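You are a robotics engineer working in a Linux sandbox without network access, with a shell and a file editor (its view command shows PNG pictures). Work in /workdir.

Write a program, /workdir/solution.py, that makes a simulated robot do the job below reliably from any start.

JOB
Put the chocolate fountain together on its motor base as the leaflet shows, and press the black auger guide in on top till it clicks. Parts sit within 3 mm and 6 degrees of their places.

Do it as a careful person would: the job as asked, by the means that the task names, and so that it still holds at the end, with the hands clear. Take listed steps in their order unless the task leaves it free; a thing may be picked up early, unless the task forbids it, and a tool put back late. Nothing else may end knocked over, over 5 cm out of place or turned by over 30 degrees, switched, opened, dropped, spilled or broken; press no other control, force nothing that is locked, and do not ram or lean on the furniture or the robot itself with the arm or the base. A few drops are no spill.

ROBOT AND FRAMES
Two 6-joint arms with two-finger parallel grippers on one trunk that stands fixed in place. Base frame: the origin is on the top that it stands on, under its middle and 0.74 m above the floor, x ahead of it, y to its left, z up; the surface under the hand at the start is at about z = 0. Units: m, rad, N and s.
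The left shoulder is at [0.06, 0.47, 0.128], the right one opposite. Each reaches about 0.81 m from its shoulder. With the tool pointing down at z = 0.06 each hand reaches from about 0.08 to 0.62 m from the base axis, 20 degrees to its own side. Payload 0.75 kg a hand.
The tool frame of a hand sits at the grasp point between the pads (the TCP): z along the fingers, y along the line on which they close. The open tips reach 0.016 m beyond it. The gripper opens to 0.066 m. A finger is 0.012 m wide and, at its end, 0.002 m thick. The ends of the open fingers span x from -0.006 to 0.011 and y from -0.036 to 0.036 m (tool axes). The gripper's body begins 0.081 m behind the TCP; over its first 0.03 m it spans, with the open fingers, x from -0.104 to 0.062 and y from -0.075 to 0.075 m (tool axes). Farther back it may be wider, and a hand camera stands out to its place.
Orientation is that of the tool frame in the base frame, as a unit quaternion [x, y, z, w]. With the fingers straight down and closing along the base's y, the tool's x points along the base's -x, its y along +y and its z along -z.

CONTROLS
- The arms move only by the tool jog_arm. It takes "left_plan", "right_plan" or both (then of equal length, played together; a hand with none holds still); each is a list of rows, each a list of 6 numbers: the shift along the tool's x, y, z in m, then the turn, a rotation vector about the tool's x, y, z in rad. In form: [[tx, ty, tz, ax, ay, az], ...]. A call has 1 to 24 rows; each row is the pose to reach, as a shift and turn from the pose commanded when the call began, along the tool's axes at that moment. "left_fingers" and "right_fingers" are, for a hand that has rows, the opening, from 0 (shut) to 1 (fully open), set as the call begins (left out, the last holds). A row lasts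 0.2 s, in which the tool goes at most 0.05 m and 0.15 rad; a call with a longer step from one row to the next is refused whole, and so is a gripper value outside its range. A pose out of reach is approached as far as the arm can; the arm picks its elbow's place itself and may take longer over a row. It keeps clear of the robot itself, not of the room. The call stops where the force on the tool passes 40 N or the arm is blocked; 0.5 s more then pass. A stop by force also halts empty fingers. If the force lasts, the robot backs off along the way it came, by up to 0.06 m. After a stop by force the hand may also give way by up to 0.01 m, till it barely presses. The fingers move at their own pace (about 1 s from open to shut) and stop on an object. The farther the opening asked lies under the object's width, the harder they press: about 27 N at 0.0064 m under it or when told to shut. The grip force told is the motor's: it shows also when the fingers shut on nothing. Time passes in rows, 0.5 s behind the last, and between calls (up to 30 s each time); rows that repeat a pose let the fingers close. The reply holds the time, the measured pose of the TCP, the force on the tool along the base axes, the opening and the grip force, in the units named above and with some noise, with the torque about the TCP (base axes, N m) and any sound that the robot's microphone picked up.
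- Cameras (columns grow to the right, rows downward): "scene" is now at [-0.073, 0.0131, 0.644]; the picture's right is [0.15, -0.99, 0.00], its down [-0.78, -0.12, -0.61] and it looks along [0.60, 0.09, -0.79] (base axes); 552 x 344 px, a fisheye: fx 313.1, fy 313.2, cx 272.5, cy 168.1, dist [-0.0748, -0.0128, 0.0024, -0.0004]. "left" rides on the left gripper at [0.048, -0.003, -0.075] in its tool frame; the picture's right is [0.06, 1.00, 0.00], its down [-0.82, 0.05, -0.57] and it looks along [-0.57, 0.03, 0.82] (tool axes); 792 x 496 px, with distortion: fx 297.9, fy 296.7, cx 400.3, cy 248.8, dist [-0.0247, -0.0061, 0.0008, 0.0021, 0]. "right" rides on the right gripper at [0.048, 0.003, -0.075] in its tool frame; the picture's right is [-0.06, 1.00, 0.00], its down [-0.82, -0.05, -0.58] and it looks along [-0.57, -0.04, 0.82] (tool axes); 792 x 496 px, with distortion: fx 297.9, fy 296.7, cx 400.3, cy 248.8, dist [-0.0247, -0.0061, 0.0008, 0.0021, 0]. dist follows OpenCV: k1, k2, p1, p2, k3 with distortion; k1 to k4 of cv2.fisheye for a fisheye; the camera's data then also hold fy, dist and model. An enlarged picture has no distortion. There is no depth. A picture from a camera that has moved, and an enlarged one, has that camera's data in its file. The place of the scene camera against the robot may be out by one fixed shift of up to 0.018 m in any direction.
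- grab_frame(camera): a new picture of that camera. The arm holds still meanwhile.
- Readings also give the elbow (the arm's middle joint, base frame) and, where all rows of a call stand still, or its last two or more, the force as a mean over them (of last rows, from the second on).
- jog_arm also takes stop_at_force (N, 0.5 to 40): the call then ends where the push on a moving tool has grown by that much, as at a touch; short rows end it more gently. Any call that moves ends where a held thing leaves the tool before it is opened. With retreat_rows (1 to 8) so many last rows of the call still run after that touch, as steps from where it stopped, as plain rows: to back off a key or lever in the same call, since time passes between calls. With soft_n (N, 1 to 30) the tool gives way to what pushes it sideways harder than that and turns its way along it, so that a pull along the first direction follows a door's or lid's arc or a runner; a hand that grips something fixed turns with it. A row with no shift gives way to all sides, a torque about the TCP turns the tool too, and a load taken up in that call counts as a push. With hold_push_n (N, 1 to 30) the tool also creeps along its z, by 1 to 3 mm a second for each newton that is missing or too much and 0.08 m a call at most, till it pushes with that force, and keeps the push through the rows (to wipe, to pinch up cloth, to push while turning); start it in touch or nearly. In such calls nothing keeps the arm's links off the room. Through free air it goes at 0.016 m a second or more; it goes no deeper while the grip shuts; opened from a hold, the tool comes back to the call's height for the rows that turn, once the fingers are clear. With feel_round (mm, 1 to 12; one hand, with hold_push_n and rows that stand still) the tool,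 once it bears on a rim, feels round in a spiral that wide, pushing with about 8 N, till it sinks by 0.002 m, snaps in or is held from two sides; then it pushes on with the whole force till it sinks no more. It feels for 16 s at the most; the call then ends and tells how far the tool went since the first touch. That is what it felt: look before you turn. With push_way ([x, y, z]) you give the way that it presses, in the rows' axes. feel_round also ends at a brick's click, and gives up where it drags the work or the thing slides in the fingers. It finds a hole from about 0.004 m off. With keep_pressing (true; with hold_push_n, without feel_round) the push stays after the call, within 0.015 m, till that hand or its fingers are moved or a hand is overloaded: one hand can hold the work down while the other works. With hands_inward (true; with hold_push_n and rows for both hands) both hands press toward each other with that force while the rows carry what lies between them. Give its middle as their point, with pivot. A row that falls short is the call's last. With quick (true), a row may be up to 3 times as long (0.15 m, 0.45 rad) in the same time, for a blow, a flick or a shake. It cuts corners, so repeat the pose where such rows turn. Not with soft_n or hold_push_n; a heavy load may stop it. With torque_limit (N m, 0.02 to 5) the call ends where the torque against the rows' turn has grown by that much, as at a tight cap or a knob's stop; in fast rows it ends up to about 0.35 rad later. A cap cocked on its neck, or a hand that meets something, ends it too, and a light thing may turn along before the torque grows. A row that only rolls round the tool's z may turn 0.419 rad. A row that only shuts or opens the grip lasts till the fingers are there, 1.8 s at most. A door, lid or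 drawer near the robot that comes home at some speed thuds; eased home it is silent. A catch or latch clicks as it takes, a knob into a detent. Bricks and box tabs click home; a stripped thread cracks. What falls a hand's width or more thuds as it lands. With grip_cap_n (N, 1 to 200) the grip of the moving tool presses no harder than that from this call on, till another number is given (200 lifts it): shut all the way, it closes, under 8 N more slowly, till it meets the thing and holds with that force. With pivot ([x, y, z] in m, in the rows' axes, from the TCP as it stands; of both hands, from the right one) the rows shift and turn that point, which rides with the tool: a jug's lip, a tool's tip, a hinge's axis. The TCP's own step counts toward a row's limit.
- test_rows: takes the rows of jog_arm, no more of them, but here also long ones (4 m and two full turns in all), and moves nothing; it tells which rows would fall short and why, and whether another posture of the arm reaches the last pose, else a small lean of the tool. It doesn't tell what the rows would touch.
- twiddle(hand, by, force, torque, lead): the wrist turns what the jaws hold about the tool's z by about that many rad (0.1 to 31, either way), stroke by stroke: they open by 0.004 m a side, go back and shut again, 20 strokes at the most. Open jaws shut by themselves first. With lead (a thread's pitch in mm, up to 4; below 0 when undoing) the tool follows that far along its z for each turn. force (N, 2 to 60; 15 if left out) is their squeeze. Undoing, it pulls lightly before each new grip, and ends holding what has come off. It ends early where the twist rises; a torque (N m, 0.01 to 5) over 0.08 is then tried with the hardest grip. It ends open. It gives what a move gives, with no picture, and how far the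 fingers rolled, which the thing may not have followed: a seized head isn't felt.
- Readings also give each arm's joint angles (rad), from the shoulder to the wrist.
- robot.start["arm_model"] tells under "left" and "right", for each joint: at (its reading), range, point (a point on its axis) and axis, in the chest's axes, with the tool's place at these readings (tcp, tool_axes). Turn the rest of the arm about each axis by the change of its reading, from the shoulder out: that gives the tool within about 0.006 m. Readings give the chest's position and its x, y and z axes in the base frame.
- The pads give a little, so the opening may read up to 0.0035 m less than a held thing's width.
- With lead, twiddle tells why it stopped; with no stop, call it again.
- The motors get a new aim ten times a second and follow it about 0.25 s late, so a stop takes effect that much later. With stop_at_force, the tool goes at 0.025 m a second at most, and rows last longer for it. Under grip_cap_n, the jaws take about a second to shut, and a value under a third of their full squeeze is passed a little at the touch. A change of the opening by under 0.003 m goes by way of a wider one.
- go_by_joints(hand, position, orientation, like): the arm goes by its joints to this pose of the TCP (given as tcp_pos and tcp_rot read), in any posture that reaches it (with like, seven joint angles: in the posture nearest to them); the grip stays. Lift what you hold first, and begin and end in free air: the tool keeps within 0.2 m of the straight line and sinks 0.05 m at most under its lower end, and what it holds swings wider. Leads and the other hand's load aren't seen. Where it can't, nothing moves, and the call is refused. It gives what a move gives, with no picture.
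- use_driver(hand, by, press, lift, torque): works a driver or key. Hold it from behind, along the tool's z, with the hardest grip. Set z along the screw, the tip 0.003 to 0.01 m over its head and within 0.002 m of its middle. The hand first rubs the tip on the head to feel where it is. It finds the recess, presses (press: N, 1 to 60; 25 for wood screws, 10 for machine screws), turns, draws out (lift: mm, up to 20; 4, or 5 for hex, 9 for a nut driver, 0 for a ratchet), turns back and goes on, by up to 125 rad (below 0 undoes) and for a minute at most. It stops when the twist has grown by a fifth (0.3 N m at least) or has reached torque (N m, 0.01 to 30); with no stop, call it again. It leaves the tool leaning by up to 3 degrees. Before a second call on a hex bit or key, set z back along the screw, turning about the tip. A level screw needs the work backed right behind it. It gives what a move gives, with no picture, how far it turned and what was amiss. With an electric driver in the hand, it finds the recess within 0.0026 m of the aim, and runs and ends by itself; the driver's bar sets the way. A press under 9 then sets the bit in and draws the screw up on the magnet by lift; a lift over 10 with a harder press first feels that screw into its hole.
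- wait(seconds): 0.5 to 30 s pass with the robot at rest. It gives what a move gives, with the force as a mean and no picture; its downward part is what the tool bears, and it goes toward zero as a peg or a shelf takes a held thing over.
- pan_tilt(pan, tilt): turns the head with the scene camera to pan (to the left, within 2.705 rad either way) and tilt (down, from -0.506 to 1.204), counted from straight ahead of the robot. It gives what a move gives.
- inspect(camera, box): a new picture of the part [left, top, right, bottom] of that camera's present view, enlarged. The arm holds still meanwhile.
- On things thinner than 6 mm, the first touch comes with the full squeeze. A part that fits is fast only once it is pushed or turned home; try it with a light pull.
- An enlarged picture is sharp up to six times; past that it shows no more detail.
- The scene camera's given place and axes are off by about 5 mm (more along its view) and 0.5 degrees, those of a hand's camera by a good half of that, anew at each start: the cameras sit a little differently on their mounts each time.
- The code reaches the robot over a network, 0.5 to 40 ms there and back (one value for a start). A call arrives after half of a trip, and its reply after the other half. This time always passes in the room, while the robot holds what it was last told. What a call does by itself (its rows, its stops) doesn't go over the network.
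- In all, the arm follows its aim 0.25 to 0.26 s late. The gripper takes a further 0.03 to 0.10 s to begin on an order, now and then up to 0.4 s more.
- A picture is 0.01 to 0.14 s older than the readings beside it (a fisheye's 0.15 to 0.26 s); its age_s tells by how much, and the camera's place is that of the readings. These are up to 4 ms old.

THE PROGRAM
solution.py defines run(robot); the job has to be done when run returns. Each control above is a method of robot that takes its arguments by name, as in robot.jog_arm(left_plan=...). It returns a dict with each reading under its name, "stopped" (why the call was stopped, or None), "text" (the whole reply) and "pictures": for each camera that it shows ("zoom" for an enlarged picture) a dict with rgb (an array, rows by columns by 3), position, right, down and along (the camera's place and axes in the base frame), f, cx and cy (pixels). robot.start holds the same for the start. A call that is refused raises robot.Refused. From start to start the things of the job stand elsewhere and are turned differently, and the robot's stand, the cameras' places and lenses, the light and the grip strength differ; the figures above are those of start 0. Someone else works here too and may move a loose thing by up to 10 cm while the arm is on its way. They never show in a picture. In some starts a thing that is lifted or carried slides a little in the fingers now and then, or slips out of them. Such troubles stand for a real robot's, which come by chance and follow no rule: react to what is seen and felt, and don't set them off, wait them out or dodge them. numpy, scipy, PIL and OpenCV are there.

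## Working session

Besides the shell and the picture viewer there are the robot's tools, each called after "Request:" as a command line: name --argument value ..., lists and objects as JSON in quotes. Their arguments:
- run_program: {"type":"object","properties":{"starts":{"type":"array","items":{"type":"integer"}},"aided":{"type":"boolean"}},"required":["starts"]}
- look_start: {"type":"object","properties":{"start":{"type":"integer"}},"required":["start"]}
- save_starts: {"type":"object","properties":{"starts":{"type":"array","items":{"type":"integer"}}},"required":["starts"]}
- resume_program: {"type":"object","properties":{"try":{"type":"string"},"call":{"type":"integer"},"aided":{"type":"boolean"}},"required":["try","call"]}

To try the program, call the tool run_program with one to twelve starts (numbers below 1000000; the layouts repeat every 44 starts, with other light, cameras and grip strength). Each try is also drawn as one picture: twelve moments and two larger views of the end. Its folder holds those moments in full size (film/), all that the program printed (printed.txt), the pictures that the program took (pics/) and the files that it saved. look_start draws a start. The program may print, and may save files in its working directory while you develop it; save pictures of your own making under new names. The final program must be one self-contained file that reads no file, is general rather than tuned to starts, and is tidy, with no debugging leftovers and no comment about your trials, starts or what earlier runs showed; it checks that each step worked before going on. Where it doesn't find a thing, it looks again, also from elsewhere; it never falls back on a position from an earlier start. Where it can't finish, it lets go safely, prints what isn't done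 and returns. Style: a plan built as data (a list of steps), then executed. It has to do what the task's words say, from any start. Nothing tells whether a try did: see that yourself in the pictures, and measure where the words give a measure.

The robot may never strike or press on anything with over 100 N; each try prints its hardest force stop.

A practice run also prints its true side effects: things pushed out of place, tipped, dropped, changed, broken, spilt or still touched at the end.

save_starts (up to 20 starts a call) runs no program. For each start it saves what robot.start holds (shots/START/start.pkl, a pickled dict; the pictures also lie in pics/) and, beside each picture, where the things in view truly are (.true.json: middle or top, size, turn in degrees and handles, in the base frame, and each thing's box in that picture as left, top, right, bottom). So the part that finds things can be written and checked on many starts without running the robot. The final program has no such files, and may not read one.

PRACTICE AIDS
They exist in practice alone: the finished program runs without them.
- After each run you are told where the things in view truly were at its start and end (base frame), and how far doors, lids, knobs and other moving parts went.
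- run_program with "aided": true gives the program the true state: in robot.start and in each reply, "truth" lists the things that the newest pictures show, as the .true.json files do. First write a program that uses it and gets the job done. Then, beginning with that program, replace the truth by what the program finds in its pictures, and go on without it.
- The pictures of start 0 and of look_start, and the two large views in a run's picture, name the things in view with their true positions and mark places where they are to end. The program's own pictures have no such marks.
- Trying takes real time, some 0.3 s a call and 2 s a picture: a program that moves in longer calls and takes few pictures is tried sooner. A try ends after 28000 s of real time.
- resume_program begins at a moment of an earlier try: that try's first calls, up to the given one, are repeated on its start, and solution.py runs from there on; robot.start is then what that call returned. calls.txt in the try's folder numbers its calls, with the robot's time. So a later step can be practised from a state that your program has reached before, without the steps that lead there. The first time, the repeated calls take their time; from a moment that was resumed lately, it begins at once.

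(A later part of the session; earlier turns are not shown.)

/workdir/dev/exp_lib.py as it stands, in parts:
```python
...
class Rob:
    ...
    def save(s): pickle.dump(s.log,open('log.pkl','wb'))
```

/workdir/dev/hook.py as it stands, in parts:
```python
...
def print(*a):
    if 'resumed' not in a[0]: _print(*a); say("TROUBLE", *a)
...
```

Request:
run_program --starts '[84,85,86,87,92,93,94,96,97,98,99,101]' --aided false

```text
start 84: the program ran to its end; ended at 606 s after 515 calls; force stops 0; side effects: none; picture: runs/075_start84/film.png
truly, at the start (base frame, m): fountain motor base middle [0.352, 0.14, 0.046], turned -66.0 degrees; fountain basin middle [0.381, 0.364, 0.021], turned -92.0 degrees; auger middle [0.152, 0.379, 0.083], turned -112.0 degrees; fountain column middle [0.172, 0.16, 0.074], turned -43.0 degrees; large tier middle [0.379, -0.193, 0.017], turned -95.0 degrees; medium tier middle [0.442, -0.032, 0.017], turned -94.0 degrees; small tier middle [0.157, -0.161, 0.017], turned -81.0 degrees; crown middle [0.088, 0.063, 0.011], turned 166.0 degrees; auger guide middle [0.317, -0.024, 0.017], turned -62.0 degrees; black tea tin middle [0.435, -0.51, 0.03], turned -110.0 degrees; yellow tea tin middle [0.435, -0.425, 0.03], turned -101.0 degrees; blue tea tin middle [0.345, -0.51, 0.03], turned -83.0 degrees; red tea tin middle [0.345, -0.425, 0.03], turned -74.0 degrees; green tea tin middle [0.435, -0.34, 0.03], turned -92.0 degrees; purple tea tin middle [0.345, -0.34, 0.03], turned -65.0 degrees; tea scoop middle [0.245, -0.43, 0.009], turned -90.0 degrees
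truly, at the end (base frame, m): fountain motor base middle [0.352, 0.14, 0.046], turned -66.0 degrees; fountain basin middle [0.352, 0.139, 0.083], turned -123.0 degrees; fountain column middle [0.352, 0.139, 0.14], turned 17.0 degrees; large tier middle [0.353, 0.139, 0.124], turned -94.0 degrees; medium tier middle [0.352, 0.139, 0.15], turned -81.0 degrees; small tier middle [0.352, 0.139, 0.176], turned -37.0 degrees; crown middle [0.353, 0.139, 0.211], turned -120.0 degrees; auger guide middle [0.352, 0.139, 0.223], turned -34.0 degrees; purple tea tin middle [0.345, -0.34, 0.03], turned -65.0 degrees; red tea tin middle [0.345, -0.425, 0.03], turned -74.0 degrees; green tea tin middle [0.435, -0.34, 0.03], turned -92.0 degrees; yellow tea tin middle [0.435, -0.425, 0.03], turned -101.0 degrees; tea scoop middle [0.245, -0.43, 0.009], turned -90.0 degrees; auger stand middle [0.149, 0.38, 0.015], turned -112.0 degrees; blue tea tin middle [0.345, -0.51, 0.03], turned -83.0 degrees; black tea tin middle [0.435, -0.51, 0.03], turned -110.0 degrees
Done: all parts sit in their places, and the auger guide has clicked.

start 85: the program ran to its end; ended at 709 s after 577 calls; force stops 0; side effects: none; picture: runs/075_start85/film.png
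truly, at the start (base frame, m): fountain motor base middle [0.341, 0.047, 0.046], turned -80.0 degrees; fountain basin middle [0.395, 0.261, 0.021], turned -93.0 degrees; auger middle [0.129, 0.163, 0.083], turned -77.0 degrees; fountain column middle [0.181, 0.057, 0.074], turned -73.0 degrees; large tier middle [0.421, -0.309, 0.017], turned -93.0 degrees; medium tier middle [0.44, -0.115, 0.017], turned -90.0 degrees; small tier middle [0.274, -0.285, 0.017], turned -13.0 degrees; crown middle [0.091, -0.144, 0.011], turned 6.0 degrees; auger guide middle [0.25, -0.128, 0.017], turned 97.0 degrees; purple tea tin middle [0.345, -0.44, 0.03], turned -65.0 degrees; leaflet middle [0.613, -0.008, 0.133], turned -90.0 degrees; green tea tin middle [0.435, -0.44, 0.03], turned -92.0 degrees; auger stand middle [0.129, 0.163, 0.015], turned -77.0 degrees; red tea tin middle [0.345, -0.525, 0.03], turned -74.0 degrees; yellow tea tin middle [0.435, -0.525, 0.03], turned -101.0 degrees; tea scoop middle [0.245, -0.53, 0.009], turned -90.0 degrees
truly, at the end (base frame, m): fountain motor base middle [0.341, 0.047, 0.046], turned -80.0 degrees; fountain basin middle [0.341, 0.047, 0.083], turned -124.0 degrees; fountain column middle [0.341, 0.048, 0.14], turned -60.0 degrees; large tier middle [0.34, 0.048, 0.124], turned -41.0 degrees; medium tier middle [0.341, 0.048, 0.15], turned -64.0 degrees; small tier middle [0.341, 0.048, 0.176], turned 117.0 degrees; crown middle [0.341, 0.048, 0.211], turned 59.0 degrees; auger guide middle [0.341, 0.048, 0.223], turned 45.0 degrees; purple tea tin middle [0.345, -0.44, 0.03], turned -65.0 degrees; green tea tin middle [0.435, -0.44, 0.03], turned -92.0 degrees; red tea tin middle [0.345, -0.525, 0.03], turned -74.0 degrees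; yellow tea tin middle [0.435, -0.525, 0.03], turned -101.0 degrees; tea scoop middle [0.245, -0.53, 0.009], turned -90.0 degrees; blue tea tin middle [0.345, -0.61, 0.03], turned -83.0 degrees; auger stand middle [0.129, 0.163, 0.015], turned -77.0 degrees; black tea tin middle [0.435, -0.61, 0.03], turned -110.0 degrees
Trouble: the small tier isn't where it was.
Done: all parts sit in their places, and the auger guide has clicked.

start 86: the program ran to its end; ended at 601 s after 506 calls; force stops 0; side effects: none; picture: runs/075_start86/film.png
truly, at the start (base frame, m): fountain motor base middle [0.338, 0.031, 0.046], turned -92.0 degrees; fountain basin middle [0.39, 0.231, 0.021], turned -87.0 degrees; auger middle [0.178, 0.29, 0.083], turned -67.0 degrees; fountain column middle [0.173, 0.174, 0.074], turned 73.0 degrees; large tier middle [0.318, -0.286, 0.017], turned -81.0 degrees; medium tier middle [0.438, -0.125, 0.017], turned -87.0 degrees; small tier middle [0.064, -0.184, 0.017], turned 32.0 degrees; crown middle [0.295, -0.14, 0.011], turned -104.0 degrees; auger guide middle [0.219, 0.085, 0.017], turned -132.0 degrees; auger stand middle [0.178, 0.29, 0.015], turned -67.0 degrees; leaflet middle [0.619, 0.01, 0.133], turned -90.0 degrees; purple tea tin middle [0.345, -0.44, 0.03], turned -65.0 degrees; green tea tin middle [0.435, -0.44, 0.03], turned -92.0 degrees; red tea tin middle [0.345, -0.525, 0.03], turned -74.0 degrees; yellow tea tin middle [0.435, -0.525, 0.03], turned -101.0 degrees
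truly, at the end (base frame, m): fountain motor base middle [0.338, 0.031, 0.046], turned -92.0 degrees; fountain basin middle [0.339, 0.032, 0.083], turned -105.0 degrees; auger middle [0.338, 0.031, 0.145], turned -11.0 degrees; fountain column middle [0.339, 0.032, 0.14], turned 57.0 degrees; large tier middle [0.339, 0.032, 0.124], turned -59.0 degrees; medium tier middle [0.339, 0.032, 0.15], turned -66.0 degrees; small tier middle [0.339, 0.031, 0.176], turned 80.0 degrees; crown middle [0.339, 0.032, 0.211], turned -52.0 degrees; auger guide middle [0.339, 0.032, 0.223], turned -176.0 degrees; purple tea tin middle [0.345, -0.44, 0.03], turned -65.0 degrees; green tea tin middle [0.435, -0.44, 0.03], turned -92.0 degrees; auger stand middle [0.176, 0.292, 0.015], turned -67.0 degrees; red tea tin middle [0.345, -0.525, 0.03], turned -74.0 degrees; yellow tea tin middle [0.435, -0.525, 0.03], turned -101.0 degrees; tea scoop middle [0.245, -0.53, 0.009], turned -90.0 degrees; blue tea tin middle [0.345, -0.61, 0.03], turned -83.0 degrees
Done: all parts sit in their places, and the auger guide has clicked.

start 87: the program ran to its end; ended at 655 s after 538 calls; force stops 0; side effects: none; picture: runs/075_start87/film.png
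truly, at the start (base frame, m): fountain motor base middle [0.257, 0.031, 0.046], turned -88.0 degrees; fountain basin middle [0.289, 0.287, 0.021], turned -88.0 degrees; auger middle [0.124, 0.248, 0.083], turned -110.0 degrees; fountain column middle [0.137, -0.125, 0.074], turned -102.0 degrees; large tier middle [0.334, -0.286, 0.017], turned 90.0 degrees; medium tier middle [0.343, -0.132, 0.017], turned -85.0 degrees; small tier middle [0.177, -0.26, 0.017], turned -34.0 degrees; crown middle [0.009, -0.246, 0.011], turned 114.0 degrees; auger guide middle [0.137, -0.009, 0.017], turned 164.0 degrees; leaflet middle [0.519, 0.01, 0.133], turned -90.0 degrees; green tea tin middle [0.335, -0.44, 0.03], turned -92.0 degrees; purple tea tin middle [0.245, -0.44, 0.03], turned -65.0 degrees; auger stand middle [0.124, 0.248, 0.015], turned -110.0 degrees; yellow tea tin middle [0.335, -0.525, 0.03], turned -101.0 degrees; red tea tin middle [0.245, -0.525, 0.03], turned -74.0 degrees; tea scoop middle [0.145, -0.53, 0.009], turned -90.0 degrees
truly, at the end (base frame, m): fountain motor base middle [0.257, 0.031, 0.046], turned -88.0 degrees; fountain basin middle [0.256, 0.031, 0.083], turned -120.0 degrees; fountain column middle [0.256, 0.031, 0.14], turned -86.0 degrees; large tier middle [0.256, 0.031, 0.124], turned 117.0 degrees; medium tier middle [0.256, 0.031, 0.15], turned -73.0 degrees; small tier middle [0.256, 0.031, 0.176], turned -16.0 degrees; crown middle [0.256, 0.031, 0.211], turned -10.0 degrees; auger guide middle [0.256, 0.031, 0.223], turned -118.0 degrees; green tea tin middle [0.335, -0.44, 0.03], turned -92.0 degrees; purple tea tin middle [0.245, -0.44, 0.03], turned -65.0 degrees; yellow tea tin middle [0.335, -0.525, 0.03], turned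 -101.0 degrees; red tea tin middle [0.245, -0.525, 0.03], turned -74.0 degrees; auger stand middle [0.125, 0.247, 0.015], turned -110.0 degrees; tea scoop middle [0.145, -0.53, 0.009], turned -90.0 degrees; black tea tin middle [0.335, -0.61, 0.03], turned -110.0 degrees; blue tea tin middle [0.245, -0.61, 0.03], turned -83.0 degrees
Trouble: the right arm didn't get there: stopped in row 14 (right hand): the held thing left the tool; the commanded pose is now the measured one.
Done: all parts sit in their places, and the auger guide has clicked.

start 92: the program ran to its end; ended at 611 s after 518 calls; force stops 0; side effects: none; picture: runs/075_start92/film.png
truly, at the start (base frame, m): fountain motor base middle [0.298, 0.017, 0.046], turned -105.0 degrees; fountain basin middle [0.396, 0.288, 0.021], turned -91.0 degrees; auger middle [0.114, 0.163, 0.083], turned -122.0 degrees; fountain column middle [0.223, 0.176, 0.074], turned -107.0 degrees; large tier middle [0.464, -0.312, 0.017], turned -5.0 degrees; medium tier middle [0.432, -0.145, 0.017], turned -73.0 degrees; small tier middle [0.272, -0.159, 0.017], turned -17.0 degrees; crown middle [0.118, -0.159, 0.011], turned -77.0 degrees; auger guide middle [0.147, 0.071, 0.017], turned -16.0 degrees; leaflet middle [0.619, 0.01, 0.133], turned -90.0 degrees; auger stand middle [0.114, 0.163, 0.015], turned -122.0 degrees; purple tea tin middle [0.345, -0.44, 0.03], turned -65.0 degrees; green tea tin middle [0.435, -0.44, 0.03], turned -92.0 degrees; red tea tin middle [0.345, -0.525, 0.03], turned -74.0 degrees; yellow tea tin middle [0.435, -0.525, 0.03], turned -101.0 degrees; tea scoop middle [0.245, -0.53, 0.009], turned -90.0 degrees
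truly, at the end (base frame, m): fountain motor base middle [0.298, 0.017, 0.046], turned -105.0 degrees; fountain basin middle [0.298, 0.018, 0.083], turned -122.0 degrees; fountain column middle [0.299, 0.018, 0.14], turned -123.0 degrees; large tier middle [0.299, 0.019, 0.124], turned 43.0 degrees; medium tier middle [0.299, 0.018, 0.15], turned -40.0 degrees; small tier middle [0.299, 0.018, 0.176], turned 1.0 degrees; crown middle [0.299, 0.018, 0.211], turned -60.0 degrees; auger guide middle [0.299, 0.018, 0.223], turned -29.0 degrees; purple tea tin middle [0.345, -0.44, 0.03], turned -65.0 degrees; green tea tin middle [0.435, -0.44, 0.03], turned -92.0 degrees; red tea tin middle [0.345, -0.525, 0.03], turned -74.0 degrees; yellow tea tin middle [0.435, -0.525, 0.03], turned -101.0 degrees; tea scoop middle [0.245, -0.53, 0.009], turned -90.0 degrees; blue tea tin middle [0.345, -0.61, 0.03], turned -83.0 degrees; auger stand middle [0.114, 0.162, 0.015], turned -122.0 degrees; black tea tin middle [0.435, -0.61, 0.03], turned -110.0 degrees
Done: all parts sit in their places, and the auger guide has clicked.

start 93: the program ran to its end; ended at 635 s after 525 calls; force stops 0; side effects: none; picture: runs/075_start93/film.png
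truly, at the start (base frame, m): fountain motor base middle [0.262, 0.054, 0.046], turned -89.0 degrees; fountain basin middle [0.342, 0.279, 0.021], turned -87.0 degrees; auger middle [0.121, 0.247, 0.083], turned -91.0 degrees; fountain column middle [0.012, 0.099, 0.074], turned 150.0 degrees; large tier middle [0.364, -0.262, 0.017], turned -89.0 degrees; medium tier middle [0.374, -0.108, 0.017], turned -90.0 degrees; small tier middle [0.216, -0.277, 0.017], turned 95.0 degrees; crown middle [0.073, -0.156, 0.011], turned 18.0 degrees; auger guide middle [0.178, -0.18, 0.017], turned -149.0 degrees; leaflet middle [0.569, 0.01, 0.133], turned -90.0 degrees; green tea tin middle [0.385, -0.44, 0.03], turned -92.0 degrees; purple tea tin middle [0.295, -0.44, 0.03], turned -65.0 degrees; yellow tea tin middle [0.385, -0.525, 0.03], turned -101.0 degrees; red tea tin middle [0.295, -0.525, 0.03], turned -74.0 degrees; tea scoop middle [0.195, -0.53, 0.009], turned -90.0 degrees; auger stand middle [0.122, 0.247, 0.015], turned -91.0 degrees
truly, at the end (base frame, m): fountain motor base middle [0.262, 0.054, 0.046], turned -89.0 degrees; fountain basin middle [0.262, 0.054, 0.083], turned -118.0 degrees; fountain column middle [0.263, 0.054, 0.14], turned 140.0 degrees; large tier middle [0.263, 0.054, 0.124], turned -43.0 degrees; medium tier middle [0.263, 0.054, 0.15], turned -75.0 degrees; small tier middle [0.263, 0.054, 0.176], turned 84.0 degrees; crown middle [0.263, 0.054, 0.211], turned 30.0 degrees; auger guide middle [0.263, 0.054, 0.223], turned -149.0 degrees; purple tea tin middle [0.295, -0.44, 0.03], turned -65.0 degrees; green tea tin middle [0.385, -0.44, 0.03], turned -92.0 degrees; red tea tin middle [0.295, -0.525, 0.03], turned -74.0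 degrees; yellow tea tin middle [0.385, -0.525, 0.03], turned -101.0 degrees; auger stand middle [0.121, 0.245, 0.015], turned -91.0 degrees; tea scoop middle [0.195, -0.53, 0.009], turned -90.0 degrees; blue tea tin middle [0.295, -0.61, 0.03], turned -83.0 degrees; black tea tin middle [0.385, -0.61, 0.03], turned -110.0 degrees
Done: all parts sit in their places, and the auger guide has clicked.

start 94: the program ran to its end; ended at 633 s after 543 calls; force stops 0; side effects: none; picture: runs/075_start94/film.png
truly, at the start (base frame, m): fountain motor base middle [0.21, 0.09, 0.046], turned 107.0 degrees; fountain basin middle [0.344, 0.31, 0.021], turned -85.0 degrees; auger middle [0.132, 0.339, 0.083], turned -82.0 degrees; fountain column middle [0.041, 0.215, 0.074], turned 64.0 degrees; large tier middle [0.374, -0.194, 0.017], turned -3.0 degrees; medium tier middle [0.388, -0.035, 0.017], turned -97.0 degrees; small tier middle [0.042, -0.127, 0.017], turned 19.0 degrees; crown middle [0.212, -0.099, 0.011], turned -73.0 degrees; auger guide middle [0.186, 0.246, 0.017], turned -85.0 degrees; auger stand middle [0.132, 0.339, 0.015], turned -82.0 degrees; leaflet middle [0.567, 0.111, 0.133], turned -90.0 degrees; purple tea tin middle [0.295, -0.34, 0.03], turned -65.0 degrees; green tea tin middle [0.385, -0.34, 0.03], turned -92.0 degrees
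truly, at the end (base frame, m): fountain motor base middle [0.21, 0.09, 0.046], turned 107.0 degrees; fountain basin middle [0.21, 0.09, 0.083], turned -115.0 degrees; fountain column middle [0.21, 0.09, 0.14], turned 52.0 degrees; large tier middle [0.211, 0.091, 0.124], turned 30.0 degrees; medium tier middle [0.21, 0.09, 0.15], turned -124.0 degrees; small tier middle [0.21, 0.09, 0.176], turned 54.0 degrees; crown middle [0.211, 0.09, 0.211], turned -56.0 degrees; auger guide middle [0.21, 0.09, 0.223], turned -35.0 degrees; purple tea tin middle [0.295, -0.34, 0.03], turned -65.0 degrees; red tea tin middle [0.295, -0.425, 0.03], turned -74.0 degrees; green tea tin middle [0.385, -0.34, 0.03], turned -92.0 degrees; yellow tea tin middle [0.385, -0.425, 0.03], turned -101.0 degrees; auger stand middle [0.131, 0.34, 0.015], turned -82.0 degrees; blue tea tin middle [0.295, -0.51, 0.03], turned -83.0 degrees; tea scoop middle [0.195, -0.43, 0.009], turned -90.0 degrees; black tea tin middle [0.385, -0.51, 0.03], turned -110.0 degrees
Trouble: the small tier isn't where it was.
Trouble: the fingers don't get round the crown.
Done: all parts sit in their places, and the auger guide has clicked.

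start 96: the program ran to its end; ended at 635 s after 518 calls; force stops 0; side effects: none; picture: runs/075_start96/film.png
truly, at the start (base frame, m): fountain motor base middle [0.063, 0.178, 0.046], turned 99.0 degrees; fountain basin middle [0.334, 0.347, 0.021], turned 86.0 degrees; auger middle [0.132, 0.33, 0.083], turned -80.0 degrees; fountain column middle [0.376, 0.075, 0.074], turned -113.0 degrees; large tier middle [0.369, -0.234, 0.017], turned -77.0 degrees; medium tier middle [0.383, -0.065, 0.017], turned -96.0 degrees; small tier middle [0.238, -0.052, 0.017], turned -41.0 degrees; crown middle [0.199, -0.181, 0.011], turned -6.0 degrees; auger guide middle [0.12, -0.025, 0.017], turned 103.0 degrees; auger stand middle [0.132, 0.33, 0.015], turned -80.0 degrees; leaflet middle [0.569, 0.06, 0.133], turned -90.0 degrees; purple tea tin middle [0.295, -0.39, 0.03], turned -65.0 degrees; green tea tin middle [0.385, -0.39, 0.03], turned -92.0 degrees
truly, at the end (base frame, m): fountain motor base middle [0.063, 0.178, 0.046], turned 99.0 degrees; fountain basin middle [0.063, 0.178, 0.083], turned 25.0 degrees; fountain column middle [0.063, 0.177, 0.14], turned -144.0 degrees; large tier middle [0.063, 0.177, 0.124], turned 100.0 degrees; medium tier middle [0.063, 0.178, 0.15], turned 143.0 degrees; small tier middle [0.064, 0.178, 0.176], turned -102.0 degrees; crown middle [0.064, 0.178, 0.211], turned -112.0 degrees; auger guide middle [0.063, 0.177, 0.223], turned 71.0 degrees; purple tea tin middle [0.295, -0.39, 0.03], turned -65.0 degrees; auger stand middle [0.13, 0.331, 0.015], turned -80.0 degrees; green tea tin middle [0.385, -0.39, 0.03], turned -92.0 degrees; red tea tin middle [0.295, -0.475, 0.03], turned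 -74.0 degrees; yellow tea tin middle [0.385, -0.475, 0.03], turned -101.0 degrees; tea scoop middle [0.195, -0.48, 0.009], turned -90.0 degrees; blue tea tin middle [0.295, -0.56, 0.03], turned -83.0 degrees; black tea tin middle [0.385, -0.56, 0.03], turned -110.0 degrees
Done: all parts sit in their places, and the auger guide has clicked.

start 97: the program ran to its end; ended at 601 s after 497 calls; force stops 0; side effects: none; picture: runs/075_start97/film.png
truly, at the start (base frame, m): fountain motor base middle [0.168, 0.033, 0.046], turned -96.0 degrees; fountain basin middle [0.347, 0.282, 0.021], turned -91.0 degrees; auger middle [0.126, 0.325, 0.083], turned -60.0 degrees; fountain column middle [0.175, 0.203, 0.074], turned -7.0 degrees; large tier middle [0.457, -0.243, 0.017], turned 178.0 degrees; medium tier middle [0.373, 0.016, 0.017], turned -104.0 degrees; small tier middle [0.101, -0.153, 0.017], turned 99.0 degrees; crown middle [0.265, -0.182, 0.011], turned 152.0 degrees; auger guide middle [0.389, 0.135, 0.017], turned 74.0 degrees; leaflet middle [0.569, 0.06, 0.133], turned -90.0 degrees; auger stand middle [0.126, 0.325, 0.015], turned -60.0 degrees; purple tea tin middle [0.295, -0.39, 0.03], turned -65.0 degrees; green tea tin middle [0.385, -0.39, 0.03], turned -92.0 degrees; red tea tin middle [0.295, -0.475, 0.03], turned -74.0 degrees; yellow tea tin middle [0.385, -0.475, 0.03], turned -101.0 degrees
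truly, at the end (base frame, m): fountain motor base middle [0.168, 0.033, 0.046], turned -96.0 degrees; fountain basin middle [0.168, 0.033, 0.083], turned -136.0 degrees; auger middle [0.168, 0.033, 0.145], turned -38.0 degrees; fountain column middle [0.169, 0.033, 0.14], turned 2.0 degrees; large tier middle [0.169, 0.034, 0.124], turned -139.0 degrees; medium tier middle [0.169, 0.033, 0.15], turned -120.0 degrees; small tier middle [0.169, 0.034, 0.176], turned 110.0 degrees; crown middle [0.169, 0.033, 0.211], turned -144.0 degrees; auger guide middle [0.169, 0.033, 0.223], turned 14.0 degrees; purple tea tin middle [0.295, -0.39, 0.03], turned -65.0 degrees; green tea tin middle [0.385, -0.39, 0.03], turned -92.0 degrees; red tea tin middle [0.295, -0.475, 0.03], turned -74.0 degrees; yellow tea tin middle [0.385, -0.475, 0.03], turned -101.0 degrees; auger stand middle [0.125, 0.325, 0.015], turned -60.0 degrees; tea scoop middle [0.195, -0.48, 0.009], turned -90.0 degrees; blue tea tin middle [0.295, -0.56, 0.03], turned -83.0 degrees
Trouble: the left arm didn't get there: stopped in row 8 (left hand): the held thing left the tool; the commanded pose is now the measured one.
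Done: all parts sit in their places, and the auger guide has clicked.

start 98: the program ran to its end; ended at 630 s after 511 calls; force stops 0; side effects: none; picture: runs/075_start98/film.png
truly, at the start (base frame, m): fountain motor base middle [0.274, 0.168, 0.046], turned 104.0 degrees; fountain basin middle [0.333, 0.434, 0.021], turned -3.0 degrees; auger middle [0.155, 0.361, 0.083], turned -111.0 degrees; fountain column middle [0.062, 0.303, 0.074], turned 54.0 degrees; large tier middle [0.366, -0.239, 0.017], turned -170.0 degrees; medium tier middle [0.363, -0.015, 0.017], turned -95.0 degrees; small tier middle [0.167, -0.264, 0.017], turned -115.0 degrees; crown middle [0.213, 0.017, 0.011], turned -166.0 degrees; auger guide middle [0.133, 0.163, 0.017], turned 94.0 degrees; leaflet middle [0.569, 0.06, 0.133], turned -90.0 degrees; auger stand middle [0.155, 0.361, 0.015], turned -111.0 degrees; green tea tin middle [0.385, -0.39, 0.03], turned -92.0 degrees; purple tea tin middle [0.295, -0.39, 0.03], turned -65.0 degrees
truly, at the end (base frame, m): fountain motor base middle [0.274, 0.168, 0.046], turned 104.0 degrees; fountain basin middle [0.275, 0.168, 0.083], turned -47.0 degrees; auger middle [0.274, 0.168, 0.145], turned -131.0 degrees; fountain column middle [0.275, 0.168, 0.14], turned -155.0 degrees; large tier middle [0.275, 0.168, 0.124], turned -35.0 degrees; medium tier middle [0.276, 0.168, 0.15], turned -126.0 degrees; small tier middle [0.275, 0.168, 0.176], turned 124.0 degrees; crown middle [0.275, 0.168, 0.211], turned -152.0 degrees; auger guide middle [0.275, 0.168, 0.223], turned 35.0 degrees; purple tea tin middle [0.295, -0.39, 0.03], turned -65.0 degrees; green tea tin middle [0.385, -0.39, 0.03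], turned -92.0 degrees; auger stand middle [0.154, 0.361, 0.015], turned -111.0 degrees; red tea tin middle [0.295, -0.475, 0.03], turned -74.0 degrees; yellow tea tin middle [0.385, -0.475, 0.03], turned -101.0 degrees; tea scoop middle [0.195, -0.48, 0.009], turned -90.0 degrees; blue tea tin middle [0.295, -0.56, 0.03], turned -83.0 degrees
Done: all parts sit in their places, and the auger guide has clicked.

start 99: the program ran to its end; ended at 597 s after 483 calls; force stops 0; side effects: none; picture: runs/075_start99/film.png
truly, at the start (base frame, m): fountain motor base middle [0.329, 0.114, 0.046], turned -89.0 degrees; fountain basin middle [0.394, 0.386, 0.021], turned -98.0 degrees; auger middle [0.152, 0.309, 0.083], turned -75.0 degrees; fountain column middle [0.462, 0.204, 0.074], turned 148.0 degrees; large tier middle [0.41, -0.195, 0.017], turned 10.0 degrees; medium tier middle [0.359, -0.026, 0.017], turned -86.0 degrees; small tier middle [0.19, -0.284, 0.017], turned -7.0 degrees; crown middle [0.152, -0.057, 0.011], turned 2.0 degrees; auger guide middle [0.222, -0.034, 0.017], turned -57.0 degrees; purple tea tin middle [0.345, -0.34, 0.03], turned -65.0 degrees; green tea tin middle [0.435, -0.34, 0.03], turned -92.0 degrees; red tea tin middle [0.345, -0.425, 0.03], turned -74.0 degrees; yellow tea tin middle [0.435, -0.425, 0.03], turned -101.0 degrees; tea scoop middle [0.245, -0.43, 0.009], turned -90.0 degrees; auger stand middle [0.152, 0.309, 0.015], turned -75.0 degrees; leaflet middle [0.619, 0.11, 0.133], turned -90.0 degrees
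truly, at the end (base frame, m): fountain motor base middle [0.329, 0.114, 0.046], turned -89.0 degrees; fountain basin middle [0.33, 0.114, 0.083], turned -144.0 degrees; auger middle [0.33, 0.114, 0.145], turned -20.0 degrees; fountain column middle [0.33, 0.114, 0.14], turned 131.0 degrees; large tier middle [0.329, 0.114, 0.124], turned 129.0 degrees; medium tier middle [0.33, 0.114, 0.15], turned -83.0 degrees; small tier middle [0.33, 0.114, 0.176], turned 156.0 degrees; crown middle [0.331, 0.114, 0.211], turned 19.0 degrees; auger guide middle [0.33, 0.114, 0.223], turned -13.0 degrees; purple tea tin middle [0.345, -0.34, 0.03], turned -65.0 degrees; red tea tin middle [0.345, -0.425, 0.03], turned -74.0 degrees; green tea tin middle [0.435, -0.34, 0.03], turned -92.0 degrees; yellow tea tin middle [0.435, -0.425, 0.03], turned -101.0 degrees; tea scoop middle [0.245, -0.43, 0.009], turned -90.0 degrees; auger stand middle [0.151, 0.311, 0.015], turned -75.0 degrees; blue tea tin middle [0.345, -0.51, 0.03], turned -83.0 degrees
Done: all parts sit in their places, and the auger guide has clicked.

start 101: the program ran to its end; ended at 580 s after 504 calls; force stops 0; side effects: none; picture: runs/075_start101/film.png
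truly, at the start (base frame, m): fountain motor base middle [0.249, 0.134, 0.046], turned -150.0 degrees; fountain basin middle [0.386, 0.365, 0.021], turned 175.0 degrees; auger middle [0.156, 0.348, 0.083], turned -84.0 degrees; fountain column middle [0.274, -0.061, 0.074], turned -179.0 degrees; large tier middle [0.439, -0.19, 0.017], turned -89.0 degrees; medium tier middle [0.429, 0.012, 0.017], turned -85.0 degrees; small tier middle [0.104, -0.247, 0.017], turned -125.0 degrees; crown middle [0.281, -0.167, 0.011], turned 143.0 degrees; auger guide middle [0.417, 0.171, 0.017], turned -63.0 degrees; auger stand middle [0.156, 0.348, 0.015], turned -84.0 degrees; leaflet middle [0.619, 0.11, 0.133], turned -90.0 degrees; purple tea tin middle [0.345, -0.34, 0.03], turned -65.0 degrees; green tea tin middle [0.435, -0.34, 0.03], turned -92.0 degrees; red tea tin middle [0.345, -0.425, 0.03], turned -74.0 degrees; yellow tea tin middle [0.435, -0.425, 0.03], turned -101.0 degrees; tea scoop middle [0.245, -0.43, 0.009], turned -90.0 degrees
truly, at the end (base frame, m): fountain motor base middle [0.249, 0.134, 0.046], turned -150.0 degrees; fountain basin middle [0.249, 0.134, 0.083], turned 131.0 degrees; fountain column middle [0.25, 0.134, 0.14], turned -173.0 degrees; large tier middle [0.25, 0.135, 0.124], turned -13.0 degrees; medium tier middle [0.249, 0.134, 0.15], turned -126.0 degrees; small tier middle [0.25, 0.134, 0.176], turned -121.0 degrees; crown middle [0.25, 0.134, 0.211], turned 117.0 degrees; auger guide middle [0.25, 0.134, 0.223], turned -88.0 degrees; purple tea tin middle [0.345, -0.34, 0.03], turned -65.0 degrees; red tea tin middle [0.345, -0.425, 0.03], turned -74.0 degrees; green tea tin middle [0.435, -0.34, 0.03], turned -92.0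 degrees; auger stand middle [0.154, 0.349, 0.015], turned -84.0 degrees; yellow tea tin middle [0.435, -0.425, 0.03], turned -101.0 degrees; tea scoop middle [0.245, -0.43, 0.009], turned -90.0 degrees; blue tea tin middle [0.345, -0.51, 0.03], turned -83.0 degrees; black tea tin middle [0.435, -0.51, 0.03], turned -110.0 degrees
Done: all parts sit in their places, and the auger guide has clicked.
```

View /workdir/runs/075_start87/film.png

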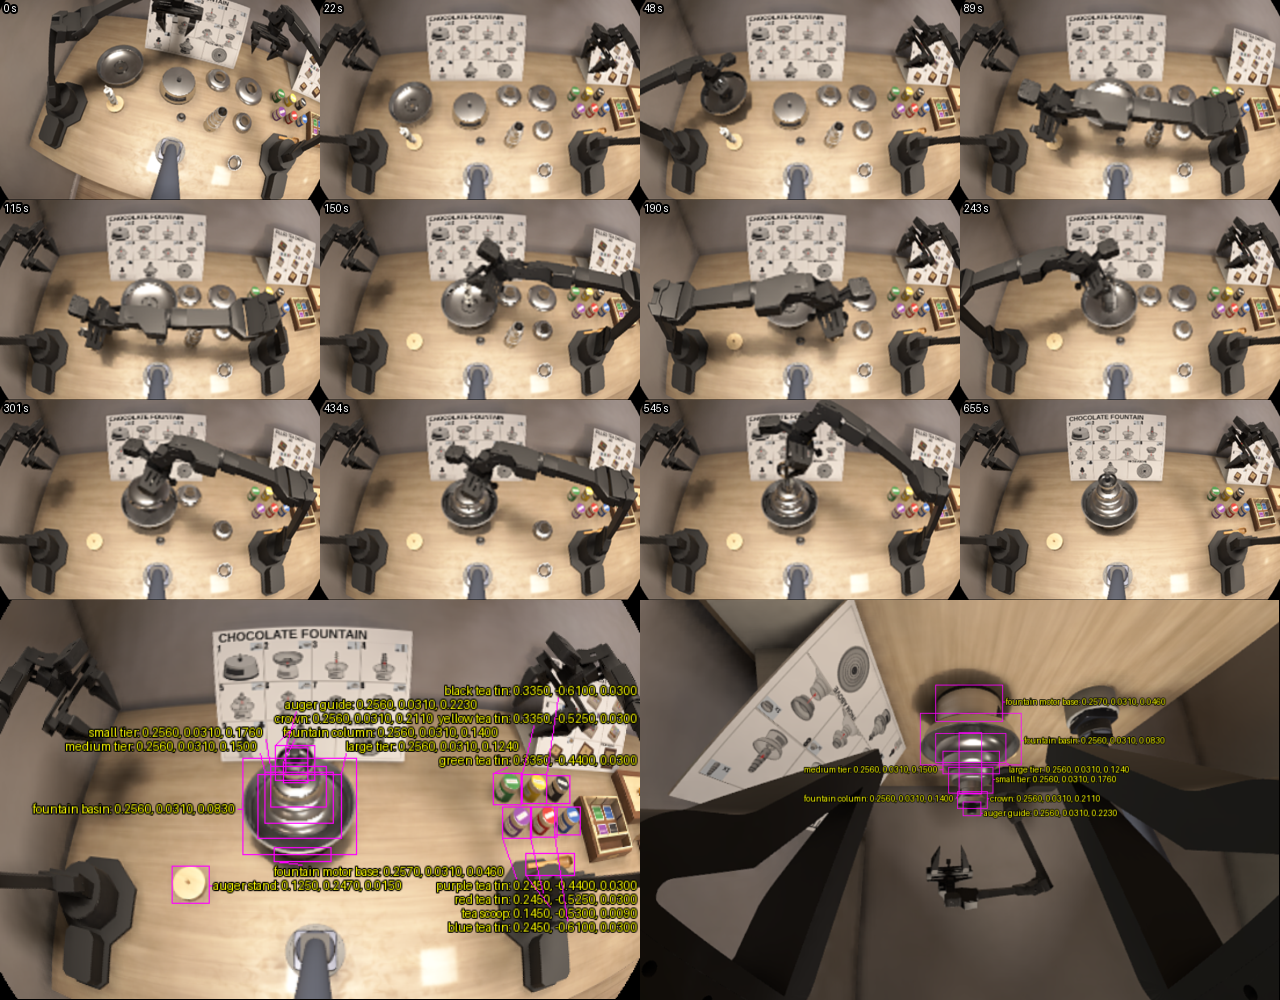

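```bash
cd /workdir; ls runs/075_start87 runs/075_start87/film; for s in 84 85 86 87 92 93 94 96 97 98 99 101; do echo "== $s"; grep -in "snap\|click\|thud\|left the tool\|stopped" runs/075_start$s/calls.txt | cut -c1-200 | head -8; done; head -c 1200 runs/075_start87/calls.txt
```

```text
runs/075_start87:
calls.txt
film
film.png
pics
printed.txt
solution.py

runs/075_start87/film:
00_0s.png
01_22s.png
02_48s.png
03_89s.png
04_115s.png
05_150s.png
06_190s.png
07_243s.png
08_301s.png
09_434s.png
10_545s.png
11_655s.png
== 84
== 85
== 86
== 87
== 92
== 93
== 94
== 96
== 97
== 98
== 99
== 101
1 0.8 s go_by_joints
2 5.7 s jog_arm
3 6.5 s go_by_joints
4 11.4 s jog_arm
5 12.6 s pan_tilt
6 12.6 s inspect
7 12.6 s inspect
8 12.8 s inspect
9 13.0 s inspect
10 13.1 s inspect
11 13.1 s inspect
12 13.1 s inspect
13 13.1 s inspect
14 13.2 s inspect
15 15.2 s inspect
16 16.1 s inspect
17 16.8 s inspect
18 17.3 s inspect
19 17.9 s inspect
20 18.3 s inspect
21 18.8 s inspect
22 19.6 s inspect
23 20.1 s inspect
24 20.3 s inspect
25 22.0 s jog_arm
26 23.6 s jog_arm
27 23.6 s inspect
28 25.1 s wait
29 25.1 s inspect
30 26.3 s inspect
31 30.3 s jog_arm
32 31.0 s go_by_joints
33 32.5 s jog_arm
34 34.1 s jog_arm
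35 35.1 s wait
36 35.1 s inspect
37 37.2 s jog_arm
38 38.3 s wait
39 38.3 s inspect
40 41.2 s jog_arm
41 42.2 s wait
42 42.3 s inspect
43 44.3 s jog_arm
44 46.9 s jog_arm
45 47.9 s wait
46 47.9 s inspect
47 51.3 s jog_arm
48 52.1 s go_by_joints
49 53.6 s jog_arm
50 55.1 s jog_arm
51 56.1 s wait
52 56.1 s inspect
53 57.6 s wait
54 57.6 s inspect
55 57.7 s inspect
56 57.8 s inspect
57 59.5 s jog_arm
58 60.9 s jog_arm
59 62.6 s jog_arm
60 63.6 s wait
61 63.6 s inspect
62 63.7 s inspect
63 63.8 s inspect
64 68.5 s jog_arm
65 69.2 s go_by_joints
66 70.2 s wait
67 70.3 s inspect
68 70.3
```

```bash
cd /workdir; python3 - <<'E'
from PIL import Image, ImageDraw
import glob
S=[84,85,86,87,92,93,94,96,97,98,99,101]
ims=[]
for s in S:
    f=sorted(glob.glob(f'runs/075_start{s}/film/*.png'))[-1]
    im=Image.open(f).convert('RGB'); im=im.resize((480,int(480*im.height/im.width)))
    ImageDraw.Draw(im).text((4,4),str(s),fill=(255,255,0)); ims.append(im)
w,h=ims[0].size
M=Image.new('RGB',(w*3,h*4))
for i,im in enumerate(ims): M.paste(im,((i%3)*w,(i//3)*h))
M.save('v/end075.png'); print(M.size)
E
ls runs/075_start97/pics | head -3; ls runs/075_start97/pics | wc -l; cat runs/075_start97/printed.txt; cat runs/075_start94/printed.txt
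```

```text
(1440, 1200)
000_left.json
000_left.png
000_right.json
404
Trouble: the left arm didn't get there: stopped in row 8 (left hand): the held thing left the tool; the commanded pose is now the measured one.
Done: all parts sit in their places, and the auger guide has clicked.
Trouble: the small tier isn't where it was.
Trouble: the fingers don't get round the crown.
Done: all parts sit in their places, and the auger guide has clicked.
```

View /workdir/v/end075.png

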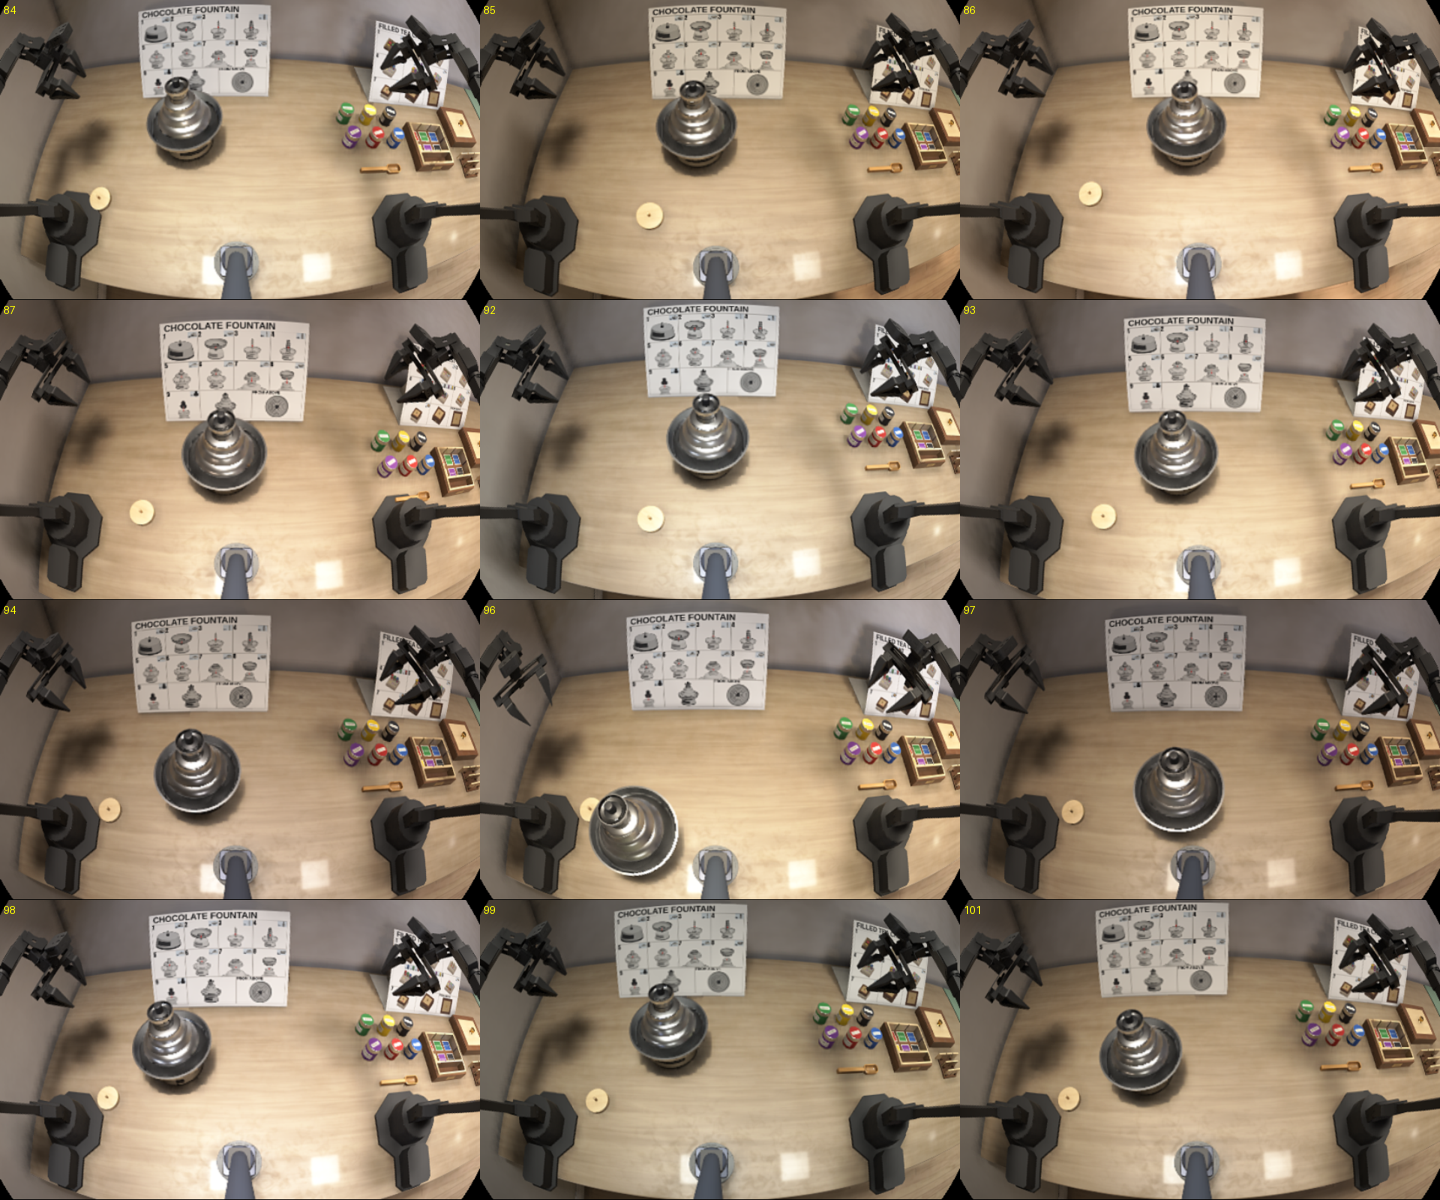

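View /workdir/runs/075_start97/film.png

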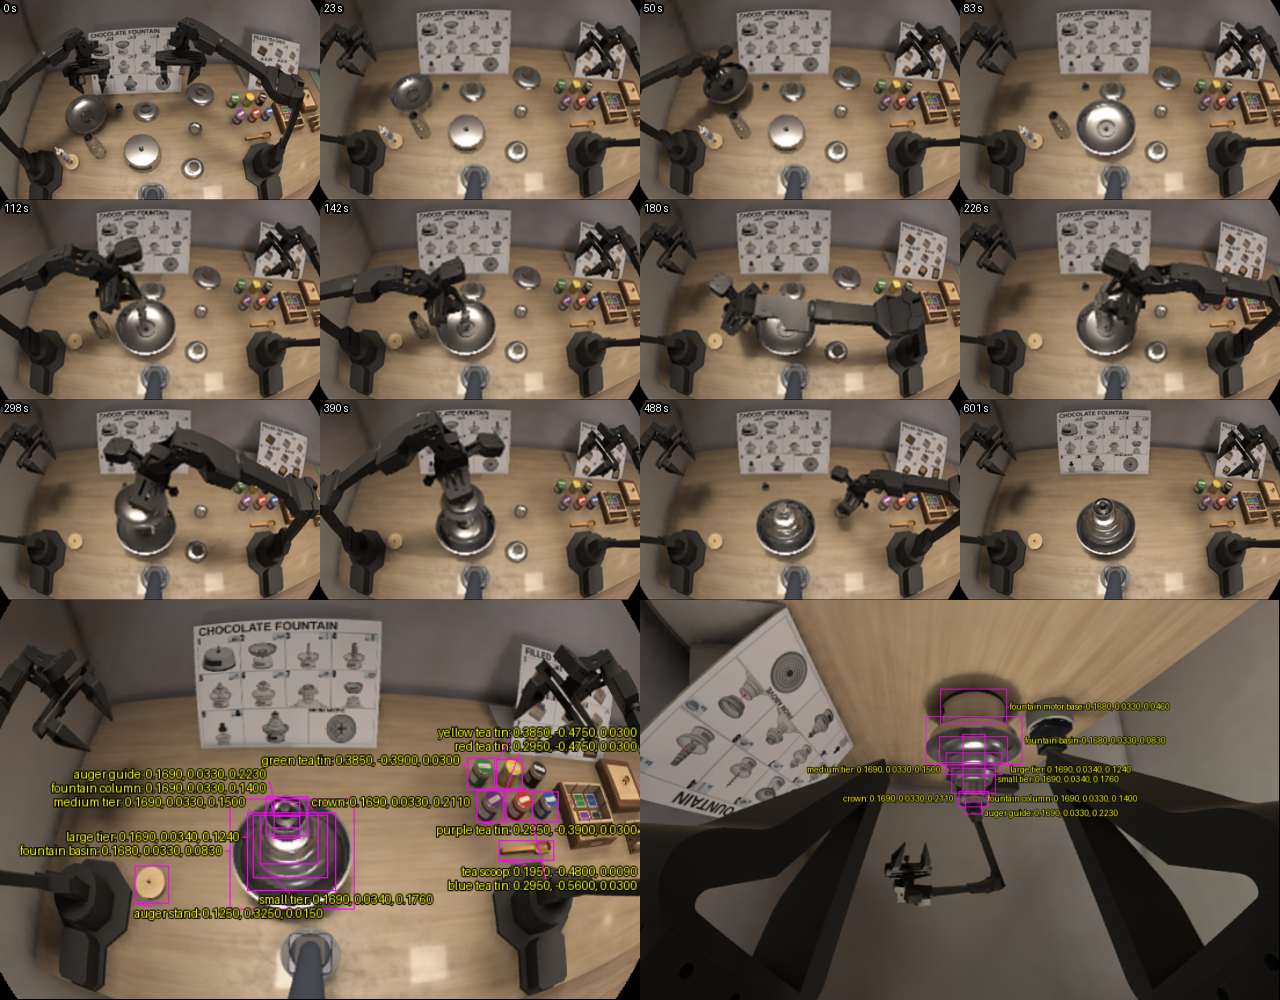

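```bash
cd /workdir; cmp solution.py dev/old12/solution.py && echo same; for s in 87 97; do echo == $s; awk '{print $1,$2,$4}' runs/075_start$s/calls.txt | awk '{ if($3=="inspect"){n++; if(n==1){c=$1;t=$2}} else { if(n>=5) print c,t,n; n=0 } }'; done
```

```text
same
== 87
6 12.6 19
310 376.1 7
== 97
6 12.4 19
289 356.6 7
```

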